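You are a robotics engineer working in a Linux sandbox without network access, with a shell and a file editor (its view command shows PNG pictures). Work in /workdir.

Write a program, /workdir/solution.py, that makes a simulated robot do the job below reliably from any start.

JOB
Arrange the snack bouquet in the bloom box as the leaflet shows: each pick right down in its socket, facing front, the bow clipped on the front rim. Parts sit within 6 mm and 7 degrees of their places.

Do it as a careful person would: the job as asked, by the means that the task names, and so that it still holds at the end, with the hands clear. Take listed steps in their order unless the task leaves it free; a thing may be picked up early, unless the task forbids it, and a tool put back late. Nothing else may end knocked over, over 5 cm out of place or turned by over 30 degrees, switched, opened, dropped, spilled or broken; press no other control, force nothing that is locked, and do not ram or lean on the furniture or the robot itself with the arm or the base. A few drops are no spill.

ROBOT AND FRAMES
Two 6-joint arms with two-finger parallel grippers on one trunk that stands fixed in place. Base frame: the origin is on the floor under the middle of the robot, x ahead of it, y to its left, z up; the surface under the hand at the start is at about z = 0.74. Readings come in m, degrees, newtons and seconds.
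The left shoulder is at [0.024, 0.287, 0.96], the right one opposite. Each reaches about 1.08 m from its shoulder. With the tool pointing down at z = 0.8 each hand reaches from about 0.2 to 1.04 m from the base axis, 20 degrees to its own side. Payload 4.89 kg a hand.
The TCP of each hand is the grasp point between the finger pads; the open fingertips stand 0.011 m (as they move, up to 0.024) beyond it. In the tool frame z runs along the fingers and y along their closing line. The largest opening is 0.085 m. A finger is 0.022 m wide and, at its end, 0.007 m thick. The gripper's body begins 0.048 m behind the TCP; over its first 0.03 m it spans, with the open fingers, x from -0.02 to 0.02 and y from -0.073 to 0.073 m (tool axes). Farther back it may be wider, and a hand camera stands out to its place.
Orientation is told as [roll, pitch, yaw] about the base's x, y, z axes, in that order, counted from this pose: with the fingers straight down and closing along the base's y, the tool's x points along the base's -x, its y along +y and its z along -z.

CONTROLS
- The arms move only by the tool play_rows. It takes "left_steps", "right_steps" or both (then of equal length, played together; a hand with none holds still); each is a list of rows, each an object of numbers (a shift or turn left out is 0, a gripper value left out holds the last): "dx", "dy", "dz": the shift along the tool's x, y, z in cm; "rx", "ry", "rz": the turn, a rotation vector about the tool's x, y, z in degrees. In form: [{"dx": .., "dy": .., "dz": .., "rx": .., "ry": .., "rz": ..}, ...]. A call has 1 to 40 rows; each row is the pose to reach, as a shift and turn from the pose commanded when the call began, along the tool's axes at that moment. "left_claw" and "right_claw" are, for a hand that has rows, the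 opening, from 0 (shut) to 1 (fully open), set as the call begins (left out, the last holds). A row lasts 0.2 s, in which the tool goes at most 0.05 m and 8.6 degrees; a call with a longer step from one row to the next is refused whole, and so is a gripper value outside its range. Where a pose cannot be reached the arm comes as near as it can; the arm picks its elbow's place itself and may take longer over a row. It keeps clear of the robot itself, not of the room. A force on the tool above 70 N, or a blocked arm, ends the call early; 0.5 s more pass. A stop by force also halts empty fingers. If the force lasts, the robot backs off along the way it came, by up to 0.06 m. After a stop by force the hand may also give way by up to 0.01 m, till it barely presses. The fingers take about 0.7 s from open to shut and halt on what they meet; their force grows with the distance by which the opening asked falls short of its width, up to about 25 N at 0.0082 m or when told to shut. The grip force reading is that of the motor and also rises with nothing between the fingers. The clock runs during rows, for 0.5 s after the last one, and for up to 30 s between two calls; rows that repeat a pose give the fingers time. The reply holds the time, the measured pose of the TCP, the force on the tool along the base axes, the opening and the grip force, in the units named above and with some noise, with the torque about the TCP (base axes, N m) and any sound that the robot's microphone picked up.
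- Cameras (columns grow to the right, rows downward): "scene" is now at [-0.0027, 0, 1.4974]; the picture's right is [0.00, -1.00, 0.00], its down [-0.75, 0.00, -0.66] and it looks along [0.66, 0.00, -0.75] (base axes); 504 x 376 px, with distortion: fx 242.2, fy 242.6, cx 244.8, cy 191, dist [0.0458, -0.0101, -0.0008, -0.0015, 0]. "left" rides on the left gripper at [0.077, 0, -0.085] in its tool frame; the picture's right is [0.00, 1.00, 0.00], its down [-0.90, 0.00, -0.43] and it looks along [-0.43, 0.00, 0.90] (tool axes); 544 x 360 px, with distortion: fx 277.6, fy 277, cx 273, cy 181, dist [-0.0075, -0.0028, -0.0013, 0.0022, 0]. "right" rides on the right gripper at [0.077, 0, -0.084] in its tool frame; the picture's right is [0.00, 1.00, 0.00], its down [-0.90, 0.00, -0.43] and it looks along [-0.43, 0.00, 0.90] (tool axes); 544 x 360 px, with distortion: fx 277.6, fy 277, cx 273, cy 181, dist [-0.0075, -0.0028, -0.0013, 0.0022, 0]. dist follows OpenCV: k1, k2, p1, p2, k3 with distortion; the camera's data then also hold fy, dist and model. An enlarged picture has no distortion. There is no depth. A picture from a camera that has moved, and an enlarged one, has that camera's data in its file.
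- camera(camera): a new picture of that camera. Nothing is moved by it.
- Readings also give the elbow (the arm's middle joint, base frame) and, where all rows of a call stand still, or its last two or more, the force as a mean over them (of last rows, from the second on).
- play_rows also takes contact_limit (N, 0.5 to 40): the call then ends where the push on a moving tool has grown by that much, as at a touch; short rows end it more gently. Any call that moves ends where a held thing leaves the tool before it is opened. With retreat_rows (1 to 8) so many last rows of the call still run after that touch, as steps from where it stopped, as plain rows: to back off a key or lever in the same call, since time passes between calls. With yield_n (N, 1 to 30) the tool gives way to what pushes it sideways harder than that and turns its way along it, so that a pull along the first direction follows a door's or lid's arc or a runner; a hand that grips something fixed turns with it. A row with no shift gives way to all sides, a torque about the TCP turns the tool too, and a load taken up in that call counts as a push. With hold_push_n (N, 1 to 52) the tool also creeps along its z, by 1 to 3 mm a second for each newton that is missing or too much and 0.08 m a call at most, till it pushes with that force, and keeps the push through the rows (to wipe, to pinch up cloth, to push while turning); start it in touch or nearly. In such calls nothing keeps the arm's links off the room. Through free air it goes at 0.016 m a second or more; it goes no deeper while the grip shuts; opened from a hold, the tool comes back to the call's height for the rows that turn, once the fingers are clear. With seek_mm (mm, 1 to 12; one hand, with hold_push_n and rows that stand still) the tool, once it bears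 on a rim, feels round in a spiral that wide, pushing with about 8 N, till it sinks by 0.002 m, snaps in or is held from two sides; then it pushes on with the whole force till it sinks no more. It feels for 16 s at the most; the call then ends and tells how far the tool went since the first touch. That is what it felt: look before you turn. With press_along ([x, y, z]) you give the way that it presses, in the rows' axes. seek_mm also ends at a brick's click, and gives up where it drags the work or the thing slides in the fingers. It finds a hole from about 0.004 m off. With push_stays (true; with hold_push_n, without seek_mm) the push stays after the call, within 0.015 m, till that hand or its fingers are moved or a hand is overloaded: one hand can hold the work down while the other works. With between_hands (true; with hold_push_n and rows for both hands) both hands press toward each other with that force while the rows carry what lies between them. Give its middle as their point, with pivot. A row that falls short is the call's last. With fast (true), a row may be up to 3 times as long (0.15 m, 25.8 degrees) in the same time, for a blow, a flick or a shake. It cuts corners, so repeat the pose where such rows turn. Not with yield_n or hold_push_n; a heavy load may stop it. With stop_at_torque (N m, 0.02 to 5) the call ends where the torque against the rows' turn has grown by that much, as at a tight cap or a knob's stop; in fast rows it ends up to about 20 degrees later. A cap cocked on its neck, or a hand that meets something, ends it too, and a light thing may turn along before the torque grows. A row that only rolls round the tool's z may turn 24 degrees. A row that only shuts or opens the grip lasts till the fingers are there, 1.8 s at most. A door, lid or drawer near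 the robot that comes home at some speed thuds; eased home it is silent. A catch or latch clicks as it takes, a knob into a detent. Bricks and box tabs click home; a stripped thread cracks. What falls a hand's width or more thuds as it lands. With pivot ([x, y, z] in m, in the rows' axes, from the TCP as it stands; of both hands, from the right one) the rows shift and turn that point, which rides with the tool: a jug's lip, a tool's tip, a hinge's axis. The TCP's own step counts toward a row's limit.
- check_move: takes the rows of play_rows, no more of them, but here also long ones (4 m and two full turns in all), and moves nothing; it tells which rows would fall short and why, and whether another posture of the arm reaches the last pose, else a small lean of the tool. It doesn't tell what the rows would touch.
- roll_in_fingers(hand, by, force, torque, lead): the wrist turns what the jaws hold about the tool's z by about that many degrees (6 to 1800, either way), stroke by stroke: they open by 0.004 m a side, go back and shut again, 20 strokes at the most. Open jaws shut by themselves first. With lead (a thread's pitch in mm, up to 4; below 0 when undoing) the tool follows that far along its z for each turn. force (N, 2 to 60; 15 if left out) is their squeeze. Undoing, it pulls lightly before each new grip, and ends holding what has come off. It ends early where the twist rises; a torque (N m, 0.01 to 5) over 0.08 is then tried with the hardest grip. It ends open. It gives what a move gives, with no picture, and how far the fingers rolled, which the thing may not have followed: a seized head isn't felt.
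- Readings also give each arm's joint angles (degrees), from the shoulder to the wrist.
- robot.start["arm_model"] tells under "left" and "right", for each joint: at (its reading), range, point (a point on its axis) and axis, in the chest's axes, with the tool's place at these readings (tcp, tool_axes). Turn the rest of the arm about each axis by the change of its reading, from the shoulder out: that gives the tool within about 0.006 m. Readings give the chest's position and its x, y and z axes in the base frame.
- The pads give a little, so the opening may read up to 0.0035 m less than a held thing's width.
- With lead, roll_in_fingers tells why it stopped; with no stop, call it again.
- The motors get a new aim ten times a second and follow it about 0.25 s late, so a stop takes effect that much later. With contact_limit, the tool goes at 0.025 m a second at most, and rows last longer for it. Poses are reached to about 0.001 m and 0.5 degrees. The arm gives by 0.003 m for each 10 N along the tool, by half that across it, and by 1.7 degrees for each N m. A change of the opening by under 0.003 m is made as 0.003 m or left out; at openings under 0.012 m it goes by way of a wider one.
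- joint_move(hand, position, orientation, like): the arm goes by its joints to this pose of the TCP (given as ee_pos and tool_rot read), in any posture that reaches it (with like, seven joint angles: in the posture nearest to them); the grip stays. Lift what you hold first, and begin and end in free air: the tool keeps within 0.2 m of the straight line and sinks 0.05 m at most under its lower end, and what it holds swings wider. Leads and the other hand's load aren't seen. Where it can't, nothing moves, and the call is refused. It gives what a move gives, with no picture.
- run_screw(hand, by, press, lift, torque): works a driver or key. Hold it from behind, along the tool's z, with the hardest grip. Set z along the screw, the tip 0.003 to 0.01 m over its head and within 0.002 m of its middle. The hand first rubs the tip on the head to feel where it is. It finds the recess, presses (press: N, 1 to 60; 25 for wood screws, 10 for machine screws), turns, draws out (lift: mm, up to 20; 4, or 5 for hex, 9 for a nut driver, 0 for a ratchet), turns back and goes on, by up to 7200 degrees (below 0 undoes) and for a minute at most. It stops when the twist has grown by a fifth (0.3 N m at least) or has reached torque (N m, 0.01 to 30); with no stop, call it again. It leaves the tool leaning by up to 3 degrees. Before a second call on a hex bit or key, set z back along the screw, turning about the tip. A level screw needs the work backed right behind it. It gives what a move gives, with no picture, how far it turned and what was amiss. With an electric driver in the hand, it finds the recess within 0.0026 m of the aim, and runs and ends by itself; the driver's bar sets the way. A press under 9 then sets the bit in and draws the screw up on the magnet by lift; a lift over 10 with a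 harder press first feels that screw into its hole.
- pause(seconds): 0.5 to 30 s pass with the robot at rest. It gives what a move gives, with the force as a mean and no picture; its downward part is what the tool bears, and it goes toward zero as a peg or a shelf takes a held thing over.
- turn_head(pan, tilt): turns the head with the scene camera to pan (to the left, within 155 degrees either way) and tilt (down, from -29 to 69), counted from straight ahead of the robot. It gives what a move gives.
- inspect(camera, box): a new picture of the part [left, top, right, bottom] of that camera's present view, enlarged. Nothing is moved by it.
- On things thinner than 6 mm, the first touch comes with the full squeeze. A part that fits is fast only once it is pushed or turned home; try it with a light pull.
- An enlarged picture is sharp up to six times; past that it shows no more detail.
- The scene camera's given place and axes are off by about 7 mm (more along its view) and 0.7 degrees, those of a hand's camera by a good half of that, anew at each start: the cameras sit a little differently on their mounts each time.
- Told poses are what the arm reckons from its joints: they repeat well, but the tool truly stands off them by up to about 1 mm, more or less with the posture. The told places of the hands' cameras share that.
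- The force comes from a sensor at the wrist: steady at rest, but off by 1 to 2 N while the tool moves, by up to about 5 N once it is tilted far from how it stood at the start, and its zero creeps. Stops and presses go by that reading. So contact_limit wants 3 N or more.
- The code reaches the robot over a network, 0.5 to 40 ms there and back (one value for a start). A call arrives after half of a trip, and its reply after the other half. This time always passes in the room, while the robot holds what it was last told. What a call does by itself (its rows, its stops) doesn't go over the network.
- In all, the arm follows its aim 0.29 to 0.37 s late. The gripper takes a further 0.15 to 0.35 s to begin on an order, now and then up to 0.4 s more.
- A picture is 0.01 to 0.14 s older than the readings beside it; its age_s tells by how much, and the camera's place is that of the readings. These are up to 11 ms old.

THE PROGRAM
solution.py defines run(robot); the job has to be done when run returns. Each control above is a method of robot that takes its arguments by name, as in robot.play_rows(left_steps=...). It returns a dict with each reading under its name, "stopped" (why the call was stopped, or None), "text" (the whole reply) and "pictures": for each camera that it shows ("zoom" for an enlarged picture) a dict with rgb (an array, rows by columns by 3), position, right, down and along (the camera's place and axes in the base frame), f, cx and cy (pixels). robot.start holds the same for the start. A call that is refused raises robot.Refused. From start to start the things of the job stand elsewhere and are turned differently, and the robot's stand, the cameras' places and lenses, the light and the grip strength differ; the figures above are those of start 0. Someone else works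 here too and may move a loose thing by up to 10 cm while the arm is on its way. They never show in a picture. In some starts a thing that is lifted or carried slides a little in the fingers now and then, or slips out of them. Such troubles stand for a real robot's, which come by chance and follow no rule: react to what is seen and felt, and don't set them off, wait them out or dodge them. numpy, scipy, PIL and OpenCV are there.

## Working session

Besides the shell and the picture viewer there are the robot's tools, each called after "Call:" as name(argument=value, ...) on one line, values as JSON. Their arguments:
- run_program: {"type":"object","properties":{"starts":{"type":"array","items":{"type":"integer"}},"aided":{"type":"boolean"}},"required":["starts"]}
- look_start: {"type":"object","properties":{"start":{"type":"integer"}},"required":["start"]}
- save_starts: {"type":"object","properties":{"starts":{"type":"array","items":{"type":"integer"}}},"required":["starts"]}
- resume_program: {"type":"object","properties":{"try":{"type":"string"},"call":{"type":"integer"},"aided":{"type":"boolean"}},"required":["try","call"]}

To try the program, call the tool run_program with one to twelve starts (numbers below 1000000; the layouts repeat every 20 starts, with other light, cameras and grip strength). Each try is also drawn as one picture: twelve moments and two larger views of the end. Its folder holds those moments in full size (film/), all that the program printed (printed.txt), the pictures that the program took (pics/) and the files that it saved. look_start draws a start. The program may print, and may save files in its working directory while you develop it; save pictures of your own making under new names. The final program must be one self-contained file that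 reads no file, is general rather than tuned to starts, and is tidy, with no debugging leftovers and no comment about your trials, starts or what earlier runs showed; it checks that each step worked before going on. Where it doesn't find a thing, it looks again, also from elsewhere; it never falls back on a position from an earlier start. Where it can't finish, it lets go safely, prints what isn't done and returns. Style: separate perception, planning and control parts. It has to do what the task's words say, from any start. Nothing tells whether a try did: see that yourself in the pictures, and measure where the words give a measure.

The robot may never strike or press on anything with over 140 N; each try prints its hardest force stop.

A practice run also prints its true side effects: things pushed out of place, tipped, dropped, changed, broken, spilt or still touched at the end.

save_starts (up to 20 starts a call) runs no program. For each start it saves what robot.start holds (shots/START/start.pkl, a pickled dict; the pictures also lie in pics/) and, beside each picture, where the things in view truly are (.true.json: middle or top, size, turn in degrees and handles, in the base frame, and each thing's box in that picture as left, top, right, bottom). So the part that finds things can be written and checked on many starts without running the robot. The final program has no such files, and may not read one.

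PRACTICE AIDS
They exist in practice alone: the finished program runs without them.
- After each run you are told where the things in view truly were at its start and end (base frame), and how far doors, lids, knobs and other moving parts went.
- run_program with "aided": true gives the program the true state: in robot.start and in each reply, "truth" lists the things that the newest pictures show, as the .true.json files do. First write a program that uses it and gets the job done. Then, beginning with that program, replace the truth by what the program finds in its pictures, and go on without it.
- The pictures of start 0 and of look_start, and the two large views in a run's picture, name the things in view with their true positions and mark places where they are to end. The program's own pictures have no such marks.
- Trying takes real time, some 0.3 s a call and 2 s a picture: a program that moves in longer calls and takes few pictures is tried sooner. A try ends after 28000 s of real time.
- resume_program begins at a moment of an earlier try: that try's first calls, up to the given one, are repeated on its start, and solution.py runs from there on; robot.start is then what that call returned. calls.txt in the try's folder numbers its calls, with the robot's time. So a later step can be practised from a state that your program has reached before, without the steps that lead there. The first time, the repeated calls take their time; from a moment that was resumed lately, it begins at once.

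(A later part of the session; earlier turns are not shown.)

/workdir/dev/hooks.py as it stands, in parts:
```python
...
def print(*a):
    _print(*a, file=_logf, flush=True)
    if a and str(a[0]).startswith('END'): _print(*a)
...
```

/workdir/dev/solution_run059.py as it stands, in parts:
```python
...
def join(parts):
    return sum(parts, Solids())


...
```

Call:
run_program(starts=[168,169,170,171,176,177,178,179,182,186,193,194])

```text
start 168: the program ran to its end; ended at 1737 s after 738 calls; force stops 0; side effects: none; picture: runs/059_start168/film.png
truly, at the start (base frame, m): bloom box middle [0.608, -0.002, 0.774], turned -122.0 degrees; pink daisy pick middle [0.559, -0.348, 0.801], turned -76.0 degrees; white daisy pick middle [0.594, -0.24, 0.801], turned -76.0 degrees; white daisy pick middle [0.617, -0.333, 0.801], turned -76.0 degrees; pink daisy pick middle [0.653, -0.226, 0.801], turned -76.0 degrees; owl pick middle [0.716, -0.21, 0.828], turned -76.0 degrees; greeting pick middle [0.681, -0.317, 0.823], turned -76.0 degrees; owl pick middle [0.739, -0.303, 0.828], turned -76.0 degrees; coconut pick middle [0.484, 0.298, 0.753], turned 58.0 degrees; wafer pick middle [0.61, 0.293, 0.848], turned -74.0 degrees; wafer pick middle [0.637, 0.201, 0.848], turned -74.0 degrees; coconut pick middle [0.58, 0.185, 0.837], turned -74.0 degrees; money pick middle [0.672, 0.311, 0.874], turned -74.0 degrees; money pick middle [0.699, 0.219, 0.874], turned -74.0 degrees; money pick middle [0.73, 0.328, 0.874], turned -74.0 degrees; clip-on bow middle [0.537, -0.254, 0.786], turned -76.0 degrees
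truly, at the end (base frame, m): bloom box middle [0.608, -0.003, 0.774], turned -122.0 degrees; pink daisy pick middle [0.608, 0.083, 0.821], turned -118.0 degrees; white daisy pick middle [0.583, 0.043, 0.823], turned -125.0 degrees; white daisy pick middle [0.557, 0.001, 0.823], turned -124.0 degrees; pink daisy pick middle [0.53, -0.041, 0.821], turned -118.0 degrees; owl pick middle [0.631, 0.06, 0.847], turned -121.0 degrees; greeting pick middle [0.597, 0.005, 0.845], turned -122.0 degrees; owl pick middle [0.562, -0.051, 0.847], turned -122.0 degrees; coconut pick middle [0.562, -0.091, 0.852], turned -121.0 degrees; wafer pick middle [0.635, 0.026, 0.869], turned -122.0 degrees; wafer pick middle [0.594, -0.039, 0.869], turned -121.0 degrees; coconut pick middle [0.667, 0.077, 0.852], turned -122.0 degrees; money pick middle [0.684, 0.047, 0.89], turned -122.0 degrees; money pick middle [0.641, -0.023, 0.896], turned -123.0 degrees; money pick middle [0.598, -0.094, 0.89], turned -121.0 degrees; clip-on bow middle [0.556, 0.03, 0.794], turned -122.0 degrees
Trouble: the fingers did not close on the coconut.
Trouble: the snack rack is not where it was.

start 169: the program ran to its end; ended at 11900 s after 4574 calls; force stops 0; side effects: none; picture: runs/059_start169/film.png
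truly, at the start (base frame, m): bloom box middle [0.692, -0.078, 0.774], turned -137.0 degrees; pink daisy pick middle [0.529, -0.372, 0.762], turned 102.0 degrees; white daisy pick middle [0.593, -0.303, 0.801], turned -100.0 degrees; white daisy pick middle [0.577, -0.397, 0.801], turned -100.0 degrees; pink daisy pick middle [0.631, -0.316, 0.762], turned 167.0 degrees; owl pick middle [0.717, -0.324, 0.828], turned -100.0 degrees; greeting pick middle [0.641, -0.409, 0.823], turned -100.0 degrees; owl pick middle [0.7, -0.419, 0.828], turned -100.0 degrees; coconut pick middle [0.587, 0.211, 0.754], turned 42.0 degrees; wafer pick middle [0.703, 0.202, 0.848], turned -97.0 degrees; wafer pick middle [0.691, 0.106, 0.848], turned -97.0 degrees; coconut pick middle [0.632, 0.114, 0.837], turned -97.0 degrees; money pick middle [0.766, 0.194, 0.874], turned -97.0 degrees; money pick middle [0.755, 0.099, 0.874], turned -97.0 degrees; money pick middle [0.826, 0.187, 0.874], turned -97.0 degrees; clip-on bow middle [0.536, -0.292, 0.786], turned -100.0 degrees
truly, at the end (base frame, m): bloom box middle [0.864, -0.033, 0.774], turned -102.0 degrees; pink daisy pick middle [0.804, -0.096, 0.821], turned -99.0 degrees; white daisy pick middle [0.825, 0.001, 0.823], turned -105.0 degrees; white daisy pick middle [0.814, -0.048, 0.823], turned -100.0 degrees; pink daisy pick middle [0.835, 0.048, 0.821], turned -98.0 degrees; owl pick middle [0.837, -0.094, 0.848], turned -100.0 degrees; greeting pick middle [0.851, -0.03, 0.845], turned -101.0 degrees; owl pick middle [0.865, 0.033, 0.847], turned -102.0 degrees; coconut pick middle [0.851, -0.132, 0.852], turned -104.0 degrees; wafer pick middle [0.878, 0.005, 0.869], turned -102.0 degrees; wafer pick middle [0.864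, -0.072, 0.869], turned -104.0 degrees; coconut pick middle [0.893, 0.063, 0.851], turned -106.0 degrees; money pick middle [0.884, -0.123, 0.89], turned -101.0 degrees; money pick middle [0.919, 0.038, 0.891], turned -100.0 degrees; money pick middle [0.902, -0.043, 0.896], turned -102.0 degrees; clip-on bow middle [0.805, -0.02, 0.795], turned -102.0 degrees
Trouble: the fingers did not close on the pink daisy.
Trouble: the fingers did not close on the pink daisy.
Trouble: the fingers did not close on the coconut.
The money is nowhere to be seen.
Trouble: the money did not go into its seat.
Trouble: the money did not go into its seat.
Trouble: the money did not go into its seat.
Trouble: the money did not go into its seat.
Trouble: the money did not go into its seat.
Trouble: the money did not go into its seat.
Trouble: the money did not go into its seat.
Trouble: the bloom box is not where it was.
Trouble: the fingers did not close on the money.
Trouble: stopped in row 14 (left hand): the held thing left the tool; the commanded pose is now the measured one.
The money is nowhere to be seen.
Trouble: the left hand did not get where it was sent.
Trouble: the left hand did not get where it was sent.
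The money is nowhere to be seen.
Trouble: the left hand did not get where it was sent.
The money is nowhere to be seen.
Trouble: the fingers met something on their way to the money.
Trouble: the fingers met something on their way to the money.
Trouble: the money is not where it lay.
Trouble: the left hand did not get where it was sent.
The money is nowhere to be seen.
The money is nowhere to be seen.
The money is nowhere to be seen.
The money is nowhere to be seen.
Not done: in step 4, one money is not in its place.
Not done: in step 4, one money is not in its place.
Not done: in step 4, one money is not in its place.

start 170: the program ran to its end; ended at 1751 s after 717 calls; force stops 0; side effects: none; picture: runs/059_start170/film.png
truly, at the start (base frame, m): bloom box middle [0.542, 0.105, 0.774], turned 43.0 degrees; pink daisy pick middle [0.48, -0.282, 0.762], turned 2.0 degrees; white daisy pick middle [0.516, -0.181, 0.801], turned -88.0 degrees; white daisy pick middle [0.52, -0.277, 0.801], turned -88.0 degrees; pink daisy pick middle [0.576, -0.178, 0.801], turned -88.0 degrees; owl pick middle [0.642, -0.176, 0.828], turned -88.0 degrees; greeting pick middle [0.586, -0.274, 0.823], turned -88.0 degrees; owl pick middle [0.646, -0.272, 0.828], turned -88.0 degrees; coconut pick middle [0.521, 0.383, 0.837], turned -93.0 degrees; wafer pick middle [0.581, 0.38, 0.848], turned -93.0 degrees; wafer pick middle [0.576, 0.285, 0.848], turned -93.0 degrees; coconut pick middle [0.517, 0.287, 0.837], turned -93.0 degrees; money pick middle [0.645, 0.377, 0.874], turned -93.0 degrees; money pick middle [0.64, 0.282, 0.874], turned -93.0 degrees; money pick middle [0.705, 0.375, 0.874], turned -93.0 degrees; clip-on bow middle [0.458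, -0.183, 0.786], turned -88.0 degrees
truly, at the end (base frame, m): bloom box middle [0.54, 0.104, 0.774], turned 42.0 degrees; pink daisy pick middle [0.625, 0.12, 0.821], turned 40.0 degrees; white daisy pick middle [0.553, 0.054, 0.823], turned 43.0 degrees; white daisy pick middle [0.589, 0.088, 0.823], turned 44.0 degrees; pink daisy pick middle [0.517, 0.022, 0.821], turned 45.0 degrees; owl pick middle [0.597, 0.138, 0.848], turned 42.0 degrees; greeting pick middle [0.549, 0.094, 0.845], turned 42.0 degrees; owl pick middle [0.501, 0.051, 0.847], turned 42.0 degrees; coconut pick middle [0.461, 0.043, 0.852], turned 41.0 degrees; wafer pick middle [0.506, 0.084, 0.869], turned 41.0 degrees; wafer pick middle [0.564, 0.136, 0.87], turned 41.0 degrees; coconut pick middle [0.609, 0.177, 0.852], turned 39.0 degrees; money pick middle [0.453, 0.077, 0.89], turned 41.0 degrees; money pick middle [0.514, 0.133, 0.896], turned 42.0 degrees; money pick middle [0.576, 0.189, 0.89], turned 42.0 degrees; clip-on bow middle [0.582, 0.06, 0.795], turned 42.0 degrees
Trouble: the fingers did not close on the pink daisy.
Trouble: the coconut did not go into its seat.

start 171: the program ran to its end; ended at 1692 s after 708 calls; force stops 0; side effects: none; picture: runs/059_start171/film.png
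truly, at the start (base frame, m): bloom box middle [0.604, -0.064, 0.774], turned -38.0 degrees; pink daisy pick middle [0.568, -0.462, 0.801], turned -64.0 degrees; white daisy pick middle [0.575, -0.35, 0.771], turned -46.0 degrees; white daisy pick middle [0.622, -0.435, 0.801], turned -64.0 degrees; pink daisy pick middle [0.633, -0.323, 0.801], turned -64.0 degrees; owl pick middle [0.692, -0.293, 0.828], turned -64.0 degrees; greeting pick middle [0.681, -0.406, 0.823], turned -64.0 degrees; owl pick middle [0.734, -0.379, 0.828], turned -64.0 degrees; coconut pick middle [0.573, 0.222, 0.837], turned -99.0 degrees; wafer pick middle [0.631, 0.213, 0.848], turned -99.0 degrees; wafer pick middle [0.617, 0.118, 0.848], turned -99.0 degrees; coconut pick middle [0.558, 0.127, 0.837], turned -99.0 degrees; money pick middle [0.695, 0.203, 0.874], turned -99.0 degrees; money pick middle [0.68, 0.108, 0.874], turned -99.0 degrees; money pick middle [0.754, 0.194, 0.874], turned -99.0 degrees; clip-on bow middle [0.527, -0.376, 0.786], turned -64.0 degrees
truly, at the end (base frame, m): bloom box middle [0.604, -0.062, 0.774], turned -37.0 degrees; pink daisy pick middle [0.518, -0.054, 0.821], turned -36.0 degrees; white daisy pick middle [0.596, -0.113, 0.823], turned -41.0 degrees; white daisy pick middle [0.557, -0.083, 0.824], turned -37.0 degrees; pink daisy pick middle [0.635, -0.143, 0.821], turned -41.0 degrees; owl pick middle [0.544, -0.034, 0.847], turned -36.0 degrees; greeting pick middle [0.596, -0.073, 0.845], turned -37.0 degrees; owl pick middle [0.648, -0.113, 0.847], turned -36.0 degrees; coconut pick middle [0.529, 0.004, 0.852], turned -41.0 degrees; wafer pick middle [0.578, -0.033, 0.869], turned -38.0 degrees; wafer pick middle [0.639, -0.08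, 0.87], turned -41.0 degrees; coconut pick middle [0.688, -0.117, 0.852], turned -36.0 degrees; money pick middle [0.562, 0.019, 0.89], turned -39.0 degrees; money pick middle [0.627, -0.032, 0.896], turned -39.0 degrees; money pick middle [0.693, -0.082, 0.89], turned -38.0 degrees; clip-on bow middle [0.567, -0.111, 0.795], turned -40.0 degrees
Trouble: the fingers did not close on the white daisy.

start 176: the program ran to its end; ended at 1808 s after 756 calls; force stops 0; side effects: none; picture: runs/059_start176/film.png
truly, at the start (base frame, m): bloom box middle [0.582, 0.036, 0.774], turned -18.0 degrees; pink daisy pick middle [0.446, -0.289, 0.801], turned -75.0 degrees; white daisy pick middle [0.479, -0.181, 0.801], turned -75.0 degrees; white daisy pick middle [0.504, -0.274, 0.801], turned -75.0 degrees; pink daisy pick middle [0.553, -0.161, 0.771], turned 112.0 degrees; owl pick middle [0.601, -0.148, 0.828], turned -75.0 degrees; greeting pick middle [0.568, -0.256, 0.823], turned -75.0 degrees; owl pick middle [0.626, -0.241, 0.828], turned -75.0 degrees; coconut pick middle [0.591, 0.324, 0.76], turned 133.0 degrees; wafer pick middle [0.576, 0.279, 0.848], turned -82.0 degrees; wafer pick middle [0.59, 0.184, 0.848], turned -82.0 degrees; coconut pick middle [0.531, 0.175, 0.837], turned -82.0 degrees; money pick middle [0.64, 0.288, 0.874], turned -82.0 degrees; money pick middle [0.653, 0.193, 0.874], turned -82.0 degrees; money pick middle [0.699, 0.296, 0.874], turned -82.0 degrees; clip-on bow middle [0.422, -0.196, 0.786], turned -75.0 degrees
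truly, at the end (base frame, m): bloom box middle [0.579, 0.037, 0.774], turned -18.0 degrees; pink daisy pick middle [0.495, 0.017, 0.821], turned -19.0 degrees; white daisy pick middle [0.541, 0.001, 0.823], turned -16.0 degrees; white daisy pick middle [0.588, -0.014, 0.823], turned -16.0 degrees; pink daisy pick middle [0.634, -0.03, 0.821], turned -21.0 degrees; owl pick middle [0.636, 0.003, 0.847], turned -18.0 degrees; greeting pick middle [0.575, 0.024, 0.845], turned -18.0 degrees; owl pick middle [0.513, 0.044, 0.847], turned -17.0 degrees; coconut pick middle [0.675, 0.013, 0.852], turned -18.0 degrees; wafer pick middle [0.544, 0.056, 0.869], turned -19.0 degrees; wafer pick middle [0.618, 0.032, 0.869], turned -19.0 degrees; coconut pick middle [0.487, 0.076, 0.852], turned -19.0 degrees; money pick middle [0.512, 0.099, 0.89], turned -18.0 degrees; money pick middle [0.591, 0.073, 0.896], turned -18.0 degrees; money pick middle [0.669, 0.048, 0.89], turned -18.0 degrees; clip-on bow middle [0.56, -0.022, 0.795], turned -18.0 degrees
Trouble: the fingers did not close on the pink daisy.
Trouble: the fingers did not close on the coconut.

start 177: the program ran to its end; ended at 1882 s after 800 calls; force stops 0; side effects: none; picture: runs/059_start177/film.png
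truly, at the start (base frame, m): bloom box middle [0.714, 0.047, 0.774], turned 7.0 degrees; pink daisy pick middle [0.635, -0.232, 0.801], turned -91.0 degrees; white daisy pick middle [0.698, -0.137, 0.801], turned -91.0 degrees; white daisy pick middle [0.695, -0.233, 0.801], turned -91.0 degrees; pink daisy pick middle [0.758, -0.139, 0.801], turned -91.0 degrees; owl pick middle [0.823, -0.14, 0.828], turned -91.0 degrees; greeting pick middle [0.761, -0.235, 0.823], turned -91.0 degrees; owl pick middle [0.821, -0.236, 0.828], turned -91.0 degrees; coconut pick middle [0.519, 0.269, 0.837], turned -78.0 degrees; wafer pick middle [0.578, 0.281, 0.848], turned -78.0 degrees; wafer pick middle [0.597, 0.187, 0.848], turned -78.0 degrees; coconut pick middle [0.538, 0.175, 0.837], turned -78.0 degrees; money pick middle [0.64, 0.294, 0.874], turned -78.0 degrees; money pick middle [0.659, 0.2, 0.874], turned -78.0 degrees; money pick middle [0.699, 0.306, 0.874], turned -78.0 degrees; clip-on bow middle [0.639, -0.136, 0.786], turned -91.0 degrees
truly, at the end (base frame, m): bloom box middle [0.711, 0.048, 0.774], turned 6.0 degrees; pink daisy pick middle [0.643, -0.006, 0.821], turned 6.0 degrees; white daisy pick middle [0.692, 0.0, 0.823], turned 9.0 degrees; white daisy pick middle [0.741, 0.005, 0.823], turned 4.0 degrees; pink daisy pick middle [0.789, 0.011, 0.821], turned 3.0 degrees; owl pick middle [0.777, 0.041, 0.847], turned 7.0 degrees; greeting pick middle [0.713, 0.034, 0.845], turned 7.0 degrees; owl pick middle [0.648, 0.027, 0.848], turned 6.0 degrees; coconut pick middle [0.809, 0.067, 0.852], turned 5.0 degrees; wafer pick middle [0.671, 0.052, 0.869], turned 5.0 degrees; wafer pick middle [0.749, 0.061, 0.87], turned 5.0 degrees; coconut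 pick middle [0.612, 0.045, 0.852], turned 6.0 degrees; money pick middle [0.625, 0.078, 0.89], turned 4.0 degrees; money pick middle [0.707, 0.087, 0.896], turned 5.0 degrees; money pick middle [0.79, 0.096, 0.89], turned 5.0 degrees; clip-on bow middle [0.721, -0.013, 0.795], turned 5.0 degrees
Trouble: the pink daisy did not go into its seat.
Trouble: the owl did not go into its seat.
Trouble: stopped in row 8 (left hand): the held thing left the tool; the commanded pose is now the measured one.

start 178: the program ran to its end; ended at 1629 s after 707 calls; force stops 0; side effects: none; picture: runs/059_start178/film.png
truly, at the start (base frame, m): bloom box middle [0.585, -0.068, 0.774], turned -88.0 degrees; pink daisy pick middle [0.528, -0.38, 0.801], turned -91.0 degrees; white daisy pick middle [0.589, -0.285, 0.801], turned -91.0 degrees; white daisy pick middle [0.588, -0.381, 0.801], turned -91.0 degrees; pink daisy pick middle [0.649, -0.285, 0.801], turned -91.0 degrees; owl pick middle [0.715, -0.286, 0.828], turned -91.0 degrees; greeting pick middle [0.654, -0.381, 0.823], turned -91.0 degrees; owl pick middle [0.714, -0.382, 0.828], turned -91.0 degrees; coconut pick middle [0.514, 0.208, 0.837], turned -88.0 degrees; wafer pick middle [0.573, 0.21, 0.848], turned -88.0 degrees; wafer pick middle [0.576, 0.114, 0.848], turned -88.0 degrees; coconut pick middle [0.516, 0.112, 0.837], turned -88.0 degrees; money pick middle [0.637, 0.212, 0.874], turned -88.0 degrees; money pick middle [0.64, 0.116, 0.874], turned -88.0 degrees; money pick middle [0.697, 0.213, 0.874], turned -88.0 degrees; clip-on bow middle [0.53, -0.284, 0.786], turned -91.0 degrees
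truly, at the end (base frame, m): bloom box middle [0.585, -0.066, 0.774], turned -89.0 degrees; pink daisy pick middle [0.538, 0.007, 0.821], turned -90.0 degrees; white daisy pick middle [0.539, -0.042, 0.823], turned -86.0 degrees; white daisy pick middle [0.54, -0.092, 0.823], turned -86.0 degrees; pink daisy pick middle [0.541, -0.14, 0.821], turned -87.0 degrees; owl pick middle [0.572, -0.131, 0.847], turned -86.0 degrees; greeting pick middle [0.571, -0.066, 0.845], turned -88.0 degrees; owl pick middle [0.57, -0.001, 0.847], turned -87.0 degrees; coconut pick middle [0.59, 0.034, 0.852], turned -89.0 degrees; wafer pick middle [0.591, -0.027, 0.869], turned -90.0 degrees; wafer pick middle [0.593, -0.104, 0.869], turned -90.0 degrees; coconut pick middle [0.595, -0.165, 0.852], turned -89.0 degrees; money pick middle [0.621, 0.018, 0.89], turned -88.0 degrees; money pick middle [0.623, -0.065, 0.896], turned -88.0 degrees; money pick middle [0.625, -0.147, 0.89], turned -88.0 degrees; clip-on bow middle [0.524, -0.068, 0.794], turned -89.0 degrees
Trouble: the owl did not go into its seat.

start 179: the program ran to its end; ended at 2509 s after 1006 calls; force stops 0; side effects: none; picture: runs/059_start179/film.png
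truly, at the start (base frame, m): bloom box middle [0.561, 0.147, 0.774], turned 150.0 degrees; pink daisy pick middle [0.415, -0.165, 0.801], turned -95.0 degrees; white daisy pick middle [0.484, -0.074, 0.801], turned -95.0 degrees; white daisy pick middle [0.475, -0.17, 0.801], turned -95.0 degrees; pink daisy pick middle [0.543, -0.08, 0.801], turned -95.0 degrees; owl pick middle [0.609, -0.086, 0.828], turned -95.0 degrees; greeting pick middle [0.541, -0.176, 0.823], turned -95.0 degrees; owl pick middle [0.6, -0.181, 0.828], turned -95.0 degrees; coconut pick middle [0.516, 0.42, 0.837], turned -93.0 degrees; wafer pick middle [0.576, 0.418, 0.848], turned -93.0 degrees; wafer pick middle [0.571, 0.321, 0.848], turned -93.0 degrees; coconut pick middle [0.534, 0.379, 0.761], turned -79.0 degrees; money pick middle [0.64, 0.415, 0.874], turned -93.0 degrees; money pick middle [0.635, 0.319, 0.874], turned -93.0 degrees; money pick middle [0.7, 0.412, 0.874], turned -93.0 degrees; clip-on bow middle [0.425, -0.069, 0.786], turned -95.0 degrees
truly, at the end (base frame, m): bloom box middle [0.558, 0.146, 0.774], turned 150.0 degrees; pink daisy pick middle [0.645, 0.148, 0.821], turned 147.0 degrees; white daisy pick middle [0.603, 0.173, 0.823], turned 151.0 degrees; white daisy pick middle [0.56, 0.198, 0.823], turned 152.0 degrees; pink daisy pick middle [0.518, 0.223, 0.821], turned 149.0 degrees; owl pick middle [0.509, 0.191, 0.847], turned 150.0 degrees; greeting pick middle [0.565, 0.158, 0.845], turned 150.0 degrees; owl pick middle [0.621, 0.125, 0.848], turned 149.0 degrees; coconut pick middle [0.64, 0.089, 0.852], turned 149.0 degrees; wafer pick middle [0.588, 0.12, 0.87], turned 150.0 degrees; wafer pick middle [0.521, 0.16, 0.869], turned 150.0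 degrees; coconut pick middle [0.468, 0.19, 0.852], turned 152.0 degrees; money pick middle [0.61, 0.071, 0.89], turned 150.0 degrees; money pick middle [0.539, 0.113, 0.896], turned 150.0 degrees; money pick middle [0.468, 0.155, 0.89], turned 150.0 degrees; clip-on bow middle [0.59, 0.198, 0.795], turned 149.0 degrees
Trouble: the pink daisy did not go into its seat.
Trouble: stopped in row 7 (right hand): the held thing left the tool; the commanded pose is now the measured one.
Trouble: the wafer has slid in the fingers.
Trouble: the fingers did not close on the coconut.
Trouble: the coconut did not go into its seat.
Trouble: stopped in row 6 (right hand): the held thing left the tool; the commanded pose is now the measured one.
Trouble: stopped in row 8 (right hand): the held thing left the tool; the commanded pose is now the measured one.
Trouble: stopped in row 4 (left hand): the held thing left the tool; the commanded pose is now the measured one.
Trouble: the money did not go into its seat.

start 182: the program ran to its end; ended at 3417 s after 1403 calls; force stops 0; side effects: none; picture: runs/059_start182/film.png
truly, at the start (base frame, m): bloom box middle [0.561, -0.045, 0.774], turned -62.0 degrees; pink daisy pick middle [0.545, -0.305, 0.801], turned -104.0 degrees; white daisy pick middle [0.627, -0.227, 0.801], turned -104.0 degrees; white daisy pick middle [0.629, -0.319, 0.762], turned 17.0 degrees; pink daisy pick middle [0.677, -0.231, 0.762], turned 158.0 degrees; owl pick middle [0.749, -0.259, 0.828], turned -104.0 degrees; greeting pick middle [0.667, -0.337, 0.823], turned -104.0 degrees; owl pick middle [0.725, -0.352, 0.828], turned -104.0 degrees; coconut pick middle [0.43, 0.214, 0.837], turned -86.0 degrees; wafer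 pick middle [0.489, 0.218, 0.848], turned -86.0 degrees; wafer pick middle [0.495, 0.122, 0.848], turned -86.0 degrees; coconut pick middle [0.435, 0.119, 0.837], turned -86.0 degrees; money pick middle [0.553, 0.222, 0.874], turned -86.0 degrees; money pick middle [0.559, 0.126, 0.874], turned -86.0 degrees; money pick middle [0.613, 0.226, 0.874], turned -86.0 degrees; clip-on bow middle [0.571, -0.212, 0.786], turned -104.0 degrees
truly, at the end (base frame, m): bloom box middle [0.56, -0.043, 0.774], turned -62.0 degrees; pink daisy pick middle [0.485, 0.001, 0.821], turned -59.0 degrees; white daisy pick middle [0.508, -0.043, 0.823], turned -62.0 degrees; white daisy pick middle [0.531, -0.086, 0.823], turned -65.0 degrees; pink daisy pick middle [0.554, -0.13, 0.821], turned -62.0 degrees; owl pick middle [0.578, -0.107, 0.848], turned -61.0 degrees; greeting pick middle [0.548, -0.05, 0.845], turned -62.0 degrees; owl pick middle [0.518, 0.008, 0.848], turned -63.0 degrees; coconut pick middle [0.52, 0.048, 0.852], turned -62.0 degrees; wafer pick middle [0.548, -0.005, 0.869], turned -64.0 degrees; wafer pick middle [0.585, -0.074, 0.87], turned -62.0 degrees; coconut pick middle [0.613, -0.128, 0.852], turned -61.0 degrees; money pick middle [0.595, -0.025, 0.896], turned -62.0 degrees; money pick middle [0.555, 0.048, 0.89], turned -61.0 degrees; money pick middle [0.632, -0.098, 0.89], turned -63.0 degrees; clip-on bow middle [0.506, -0.073, 0.795], turned -64.0 degrees
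Trouble: the fingers did not close on the white daisy.
Trouble: the fingers did not close on the pink daisy.
Trouble: the pink daisy did not go into its seat.
Trouble: the wafer did not go into its seat.
Trouble: the wafer did not go into its seat.
Trouble: the wafer did not go into its seat.
Trouble: stopped in row 8 (left hand): the held thing left the tool; the commanded pose is now the measured one.
Trouble: the wafer did not go into its seat.
Trouble: the coconut has slid in the fingers.
Trouble: the money did not go into its seat.
Trouble: the money did not go into its seat.
Trouble: the money did not go into its seat.
Trouble: the money did not go into its seat.
Trouble: the money did not go into its seat.
Trouble: the money did not go into its seat.
Trouble: the money did not go into its seat.
Trouble: the money did not go into its seat.
Trouble: the money did not go into its seat.
Trouble: the money did not go into its seat.
Trouble: the money did not go into its seat.
Trouble: the money did not go into its seat.
Trouble: the money did not go into its seat.
Trouble: the bow sits too much askew in the fingers to be pushed on.
Trouble: the bow sits too much askew in the fingers to be pushed on.

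start 186: the program ran to its end; ended at 2646 s after 1067 calls; force stops 0; side effects: none; picture: runs/059_start186/film.png
truly, at the start (base frame, m): bloom box middle [0.655, -0.036, 0.774], turned -17.0 degrees; pink daisy pick middle [0.604, -0.315, 0.749], turned -144.0 degrees; white daisy pick middle [0.669, -0.199, 0.801], turned -78.0 degrees; white daisy pick middle [0.688, -0.293, 0.801], turned -78.0 degrees; pink daisy pick middle [0.727, -0.187, 0.801], turned -78.0 degrees; owl pick middle [0.792, -0.174, 0.828], turned -78.0 degrees; greeting pick middle [0.753, -0.28, 0.823], turned -78.0 degrees; owl pick middle [0.811, -0.268, 0.828], turned -78.0 degrees; coconut pick middle [0.461, 0.229, 0.837], turned -60.0 degrees; wafer pick middle [0.513, 0.259, 0.848], turned -60.0 degrees; wafer pick middle [0.561, 0.175, 0.848], turned -60.0 degrees; coconut pick middle [0.509, 0.146, 0.837], turned -60.0 degrees; money pick middle [0.568, 0.29, 0.874], turned -60.0 degrees; money pick middle [0.616, 0.207, 0.874], turned -60.0 degrees; money pick middle [0.621, 0.32, 0.874], turned -60.0 degrees; clip-on bow middle [0.611, -0.211, 0.786], turned -78.0 degrees
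truly, at the end (base frame, m): bloom box middle [0.651, -0.034, 0.774], turned -17.0 degrees; pink daisy pick middle [0.708, -0.099, 0.821], turned -21.0 degrees; white daisy pick middle [0.615, -0.07, 0.823], turned -13.0 degrees; white daisy pick middle [0.661, -0.085, 0.823], turned -21.0 degrees; pink daisy pick middle [0.567, -0.056, 0.821], turned -19.0 degrees; owl pick middle [0.709, -0.066, 0.847], turned -17.0 degrees; greeting pick middle [0.647, -0.047, 0.845], turned -17.0 degrees; owl pick middle [0.585, -0.028, 0.847], turned -16.0 degrees; coconut pick middle [0.559, 0.003, 0.852], turned -17.0 degrees; wafer pick middle [0.616, -0.015, 0.869], turned -21.0 degrees; wafer pick middle [0.69, -0.038, 0.87], turned -18.0 degrees; coconut pick middle [0.748, -0.056, 0.852], turned -16.0 degrees; money pick middle [0.584, 0.027, 0.89], turned -18.0 degrees; money pick middle [0.742, -0.022, 0.89], turned -16.0 degrees; money pick middle [0.662, 0.003, 0.896], turned -18.0 degrees; clip-on bow middle [0.635, -0.093, 0.795], turned -18.0 degrees
Trouble: the fingers did not close on the pink daisy.
Trouble: stopped in row 16 (right hand): the held thing left the tool; the commanded pose is now the measured one.
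Trouble: the fingers did not close on the pink daisy.
Trouble: the fingers did not close on the pink daisy.
Trouble: the wafer has slid in the fingers.
Trouble: stopped in row 14 (left hand): the held thing left the tool; the commanded pose is now the measured one.
Trouble: the fingers did not close on the wafer.
Trouble: the wafer has slid in the fingers.
Trouble: the wafer has slid in the fingers.
Trouble: stopped in row 11 (left hand): the held thing left the tool; the commanded pose is now the measured one.

start 193: the program ran to its end; ended at 5361 s after 1907 calls; force stops 3, the hardest at 181 N; side effects: none; picture: runs/059_start193/film.png
truly, at the start (base frame, m): bloom box middle [0.644, -0.098, 0.774], turned 107.0 degrees; pink daisy pick middle [0.62, -0.41, 0.748], turned -9.0 degrees; white daisy pick middle [0.704, -0.303, 0.801], turned -85.0 degrees; white daisy pick middle [0.712, -0.399, 0.801], turned -85.0 degrees; pink daisy pick middle [0.764, -0.298, 0.801], turned -85.0 degrees; owl pick middle [0.829, -0.293, 0.828], turned -85.0 degrees; greeting pick middle [0.778, -0.393, 0.823], turned -85.0 degrees; owl pick middle [0.838, -0.388, 0.828], turned -85.0 degrees; coconut pick middle [0.516, 0.196, 0.837], turned -85.0 degrees; wafer pick middle [0.576, 0.201, 0.848], turned -85.0 degrees; wafer pick middle [0.584, 0.105, 0.848], turned -85.0 degrees; coconut pick middle [0.525, 0.1, 0.837], turned -85.0 degrees; money pick middle [0.639, 0.207, 0.874], turned -85.0 degrees; money pick middle [0.648, 0.111, 0.874], turned -85.0 degrees; money pick middle [0.699, 0.212, 0.874], turned -85.0 degrees; clip-on bow middle [0.646, -0.308, 0.786], turned -85.0 degrees
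truly, at the end (base frame, m): bloom box middle [0.645, -0.099, 0.774], turned 106.0 degrees; white daisy pick middle [0.696, -0.11, 0.823], turned 103.0 degrees; pink daisy pick middle [0.71, -0.157, 0.821], turned 102.0 degrees; owl pick middle [0.64, -0.032, 0.847], turned 108.0 degrees; owl pick middle [0.677, -0.157, 0.847], turned 105.0 degrees; coconut pick middle [0.61, -0.005, 0.852], turned 107.0 degrees; wafer pick middle [0.628, -0.064, 0.869], turned 106.0 degrees; wafer pick middle [0.649, -0.138, 0.869], turned 107.0 degrees; coconut pick middle [0.666, -0.196, 0.852], turned 106.0 degrees; money pick middle [0.608, -0.109, 0.896], turned 106.0 degrees; money pick middle [0.632, -0.189, 0.89], turned 106.0 degrees; money pick middle [0.585, -0.031, 0.89], turned 106.0 degrees; clip-on bow middle [0.515, -0.154, 0.751], turned 13.0 degrees; cracker snack box middle [0.67, -0.582, 0.777], turned -88.0 degrees; wafer snack box middle [0.67, -0.657, 0.777], turned -90.0 degrees
Trouble: the fingers did not close on the pink daisy.
Trouble: stopped in row 4 (left hand): the held thing left the tool; the commanded pose is now the measured one.
Trouble: stopped in row 2 (right hand): the force on the tool passed its limit at 75 N (the readings are from after the stop); the commanded pose is now the measured one.
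Trouble: the fingers met something on their way to the pink daisy.
Trouble: stopped in row 3 (left hand): the held thing left the tool; the commanded pose is now the measured one.
Trouble: stopped in row 18 (right hand): the held thing left the tool; the commanded pose is now the measured one.
Trouble: no room to put the coconut in as it is held.
Trouble: no room to put the coconut in as it is held.
Trouble: the money did not go into its seat.
Trouble: no room to put the bow in as it is held.
Trouble: stopped in row 13 (left hand): the held thing left the tool; the commanded pose is now the measured one.
Trouble: no way to pick up the bow where it lies.
Trouble: no way to pick up the bow where it lies.
Trouble: no way to pick up the bow where it lies.
Trouble: no way to pick up the bow where it lies.
Trouble: stopped in row 20 (left hand): the force on the tool passed its limit at 70 N (the readings are from after the stop); the commanded pose is now the measured one.
Trouble: no way to pick up the bow where it lies.
Trouble: no way to pick up the bow where it lies.
Trouble: no way to pick up the bow where it lies.
Trouble: no way to pick up the bow where it lies.
Trouble: no way to pick up the bow where it lies.
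Trouble: stopped in row 30 (right hand): the force on the tool passed its limit at 181 N (the readings are from after the stop); the commanded pose is now the measured one.
Trouble: no way to pick up the bow where it lies.
Trouble: no way to pick up the bow where it lies.
Trouble: no way to pick up the bow where it lies.
Trouble: no way to pick up the bow where it lies.
Not done: in step 5, one bow is not in its place.

start 194: the program ran to its end; ended at 2228 s after 885 calls; force stops 1, the hardest at 70 N; side effects: none; picture: runs/059_start194/film.png
truly, at the start (base frame, m): bloom box middle [0.63, 0.051, 0.774], turned 66.0 degrees; pink daisy pick middle [0.612, -0.321, 0.801], turned -90.0 degrees; white daisy pick middle [0.672, -0.225, 0.801], turned -90.0 degrees; white daisy pick middle [0.65, -0.316, 0.762], turned -160.0 degrees; pink daisy pick middle [0.732, -0.225, 0.801], turned -90.0 degrees; owl pick middle [0.798, -0.225, 0.828], turned -90.0 degrees; greeting pick middle [0.738, -0.321, 0.823], turned -90.0 degrees; owl pick middle [0.797, -0.321, 0.828], turned -90.0 degrees; coconut pick middle [0.531, 0.386, 0.747], turned 21.0 degrees; wafer pick middle [0.64, 0.364, 0.848], turned -85.0 degrees; wafer pick middle [0.648, 0.268, 0.848], turned -85.0 degrees; coconut pick middle [0.59, 0.204, 0.747], turned -90.0 degrees; money pick middle [0.703, 0.369, 0.874], turned -85.0 degrees; money pick middle [0.712, 0.273, 0.874], turned -85.0 degrees; money pick middle [0.763, 0.374, 0.874], turned -85.0 degrees; clip-on bow middle [0.613, -0.225, 0.786], turned -90.0 degrees
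truly, at the end (base frame, m): bloom box middle [0.628, 0.05, 0.774], turned 66.0 degrees; pink daisy pick middle [0.64, -0.035, 0.821], turned 69.0 degrees; white daisy pick middle [0.66, 0.009, 0.823], turned 70.0 degrees; white daisy pick middle [0.679, 0.054, 0.823], turned 66.0 degrees; pink daisy pick middle [0.699, 0.099, 0.821], turned 69.0 degrees; owl pick middle [0.667, 0.104, 0.847], turned 65.0 degrees; greeting pick middle [0.64, 0.044, 0.845], turned 63.0 degrees; owl pick middle [0.614, -0.015, 0.847], turned 67.0 degrees; coconut pick middle [0.661, 0.144, 0.852], turned 67.0 degrees; wafer pick middle [0.605, 0.018, 0.869], turned 67.0 degrees; wafer pick middle [0.637, 0.088, 0.869], turned 66.0 degrees; coconut pick middle [0.58, -0.038, 0.852], turned 64.0 degrees; money pick middle [0.559, -0.01, 0.89], turned 66.0 degrees; money pick middle [0.593, 0.066, 0.896], turned 66.0 degrees; money pick middle [0.626, 0.141, 0.89], turned 66.0 degrees; clip-on bow middle [0.684, 0.027, 0.794], turned 66.0 degrees
Trouble: the fingers did not close on the white daisy.
Trouble: the fingers did not close on the white daisy.
Trouble: the fingers did not close on the coconut.
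Trouble: the fingers did not close on the coconut.
Trouble: stopped in row 9 (right hand): the force on the tool passed its limit at 70 N (the readings are from after the stop); the commanded pose is now the measured one.
```

```bash
cd /workdir; cat dev/piclist.py dev/sheet.py; for s in 169 182 193 194; do ls runs/059_start$s/pics | wc -l; done; ls runs/059_start193/pics | tail -3; cat runs/059_start193/pics/$(ls runs/059_start193/pics | grep json | tail -1)
```

```text
import json,glob,re,sys
d=glob.glob('/workdir/runs/'+sys.argv[1]+'*')[0];a,b=map(float,sys.argv[2:4])
calls=[(int(l.split()[0]),float(l.split()[1]),l.split()[3]) for l in open(d+'/calls.txt')]
ins=[c for c in calls if c[2]=='inspect']
num=lambda f:int(re.findall(r'(\d+)_zoom',f)[0])
fs=sorted(glob.glob(d+'/pics/*_zoom.json'),key=num)
print(len(ins),len(fs));last=0
for f,c in zip(fs,ins):
    if a<c[1]<b:
        j=json.load(open(f)); print('p%d c%d(+%d) %.0fs'%(num(f),c[0],c[0]-last,c[1]),' '.join('%.2f'%v for v in j['position']),end=' | ')
    last=c[0]
"""sheet.py RUN n n n ... : contact sheet of pics -> v.png"""
import sys,cv2,numpy as np,glob
d=glob.glob('/workdir/runs/'+sys.argv[1]+'*')[0]
ims=[]
for n in sys.argv[2:]:
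    im=cv2.imread(glob.glob(f'{d}/pics/{int(n):03d}_*.png')[0]); im=cv2.resize(im,(480,318),interpolation=cv2.INTER_AREA)
    cv2.putText(im,n,(5,22),0,0.7,(0,255,255),2); ims.append(im)
while len(ims)%4: ims.append(ims[0]*0)
cv2.imwrite('/workdir/v.png',np.vstack([np.hstack(ims[i:i+4]) for i in range(0,len(ims),4)]))
3702
620
812
412
982_zoom.png
997_zoom.json
997_zoom.png
{"position": [0.6357, 0.283, 1.1186], "right": [0.9957, 0.0927, -0.0019], "down": [0.0847, -0.8996, 0.4286], "along": [0.0379, -0.4269, -0.9035], "f": 727.4, "cx": 328.1, "cy": 289.5, "age_s": 0.041}
```

View /workdir/runs/059_start193/film.png

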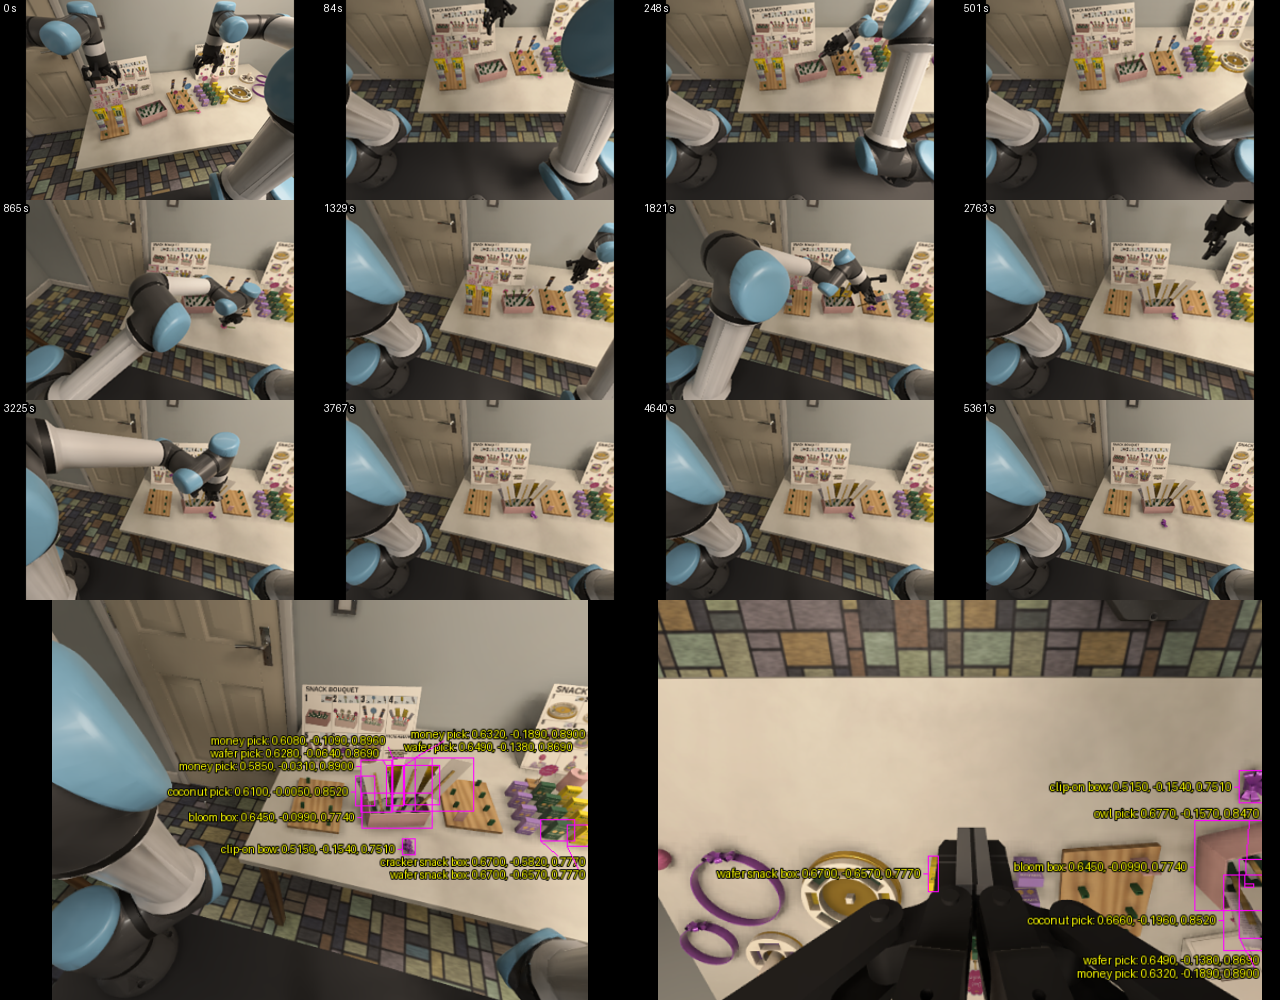

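```bash
cd /workdir; cmp solution.py dev/solution_run059.py && echo same059; python3 - <<'EOF'
L=[l.split() for l in open('/workdir/runs/059_start193/calls.txt')]
t=[float(l[1]) for l in L]
for k in range(1,len(L)):
    if t[k]>2700 and L[k][3]=='turn_head': print('H',k+1,t[k],'|',' '.join('%s%.1f'%(L[j][3][0:2],t[j]-t[j-1]) for j in range(k-14,k)))
EOF
```

```text
same059
H 1375 3704.9 | in0.0 pl8.4 pl2.9 pl2.4 pl3.1 pl2.6 pl1.9 pl6.2 pl4.4 pl3.7 pl2.8 pl2.8 pl2.5 pl2.6
H 1384 3725.6 | pl3.7 pl2.8 pl2.8 pl2.5 pl2.6 tu1.3 in0.0 pl5.7 in0.0 pl2.9 in0.0 pl4.5 in0.0 pl6.4
H 1393 3744.5 | pl2.9 in0.0 pl4.5 in0.0 pl6.4 tu1.2 in0.0 pl4.3 in0.0 pl4.1 in0.0 pl3.2 in0.0 pl5.8
H 1704 4735.5 | in0.0 pl9.4 pl2.0 in0.0 pl4.1 pl2.9 in0.0 pl2.3 in0.0 pl6.0 pl2.1 pl6.8 pl2.5 pl3.4
H 1714 4758.4 | pl2.1 pl6.8 pl2.5 pl3.4 tu1.3 in0.0 pl2.6 pl5.3 in0.0 pl2.9 in0.0 pl4.5 in0.0 pl6.4
H 1723 4777.3 | pl2.9 in0.0 pl4.5 in0.0 pl6.4 tu1.2 in0.0 pl4.3 in0.0 pl4.1 in0.0 pl3.3 in0.0 pl5.8
```

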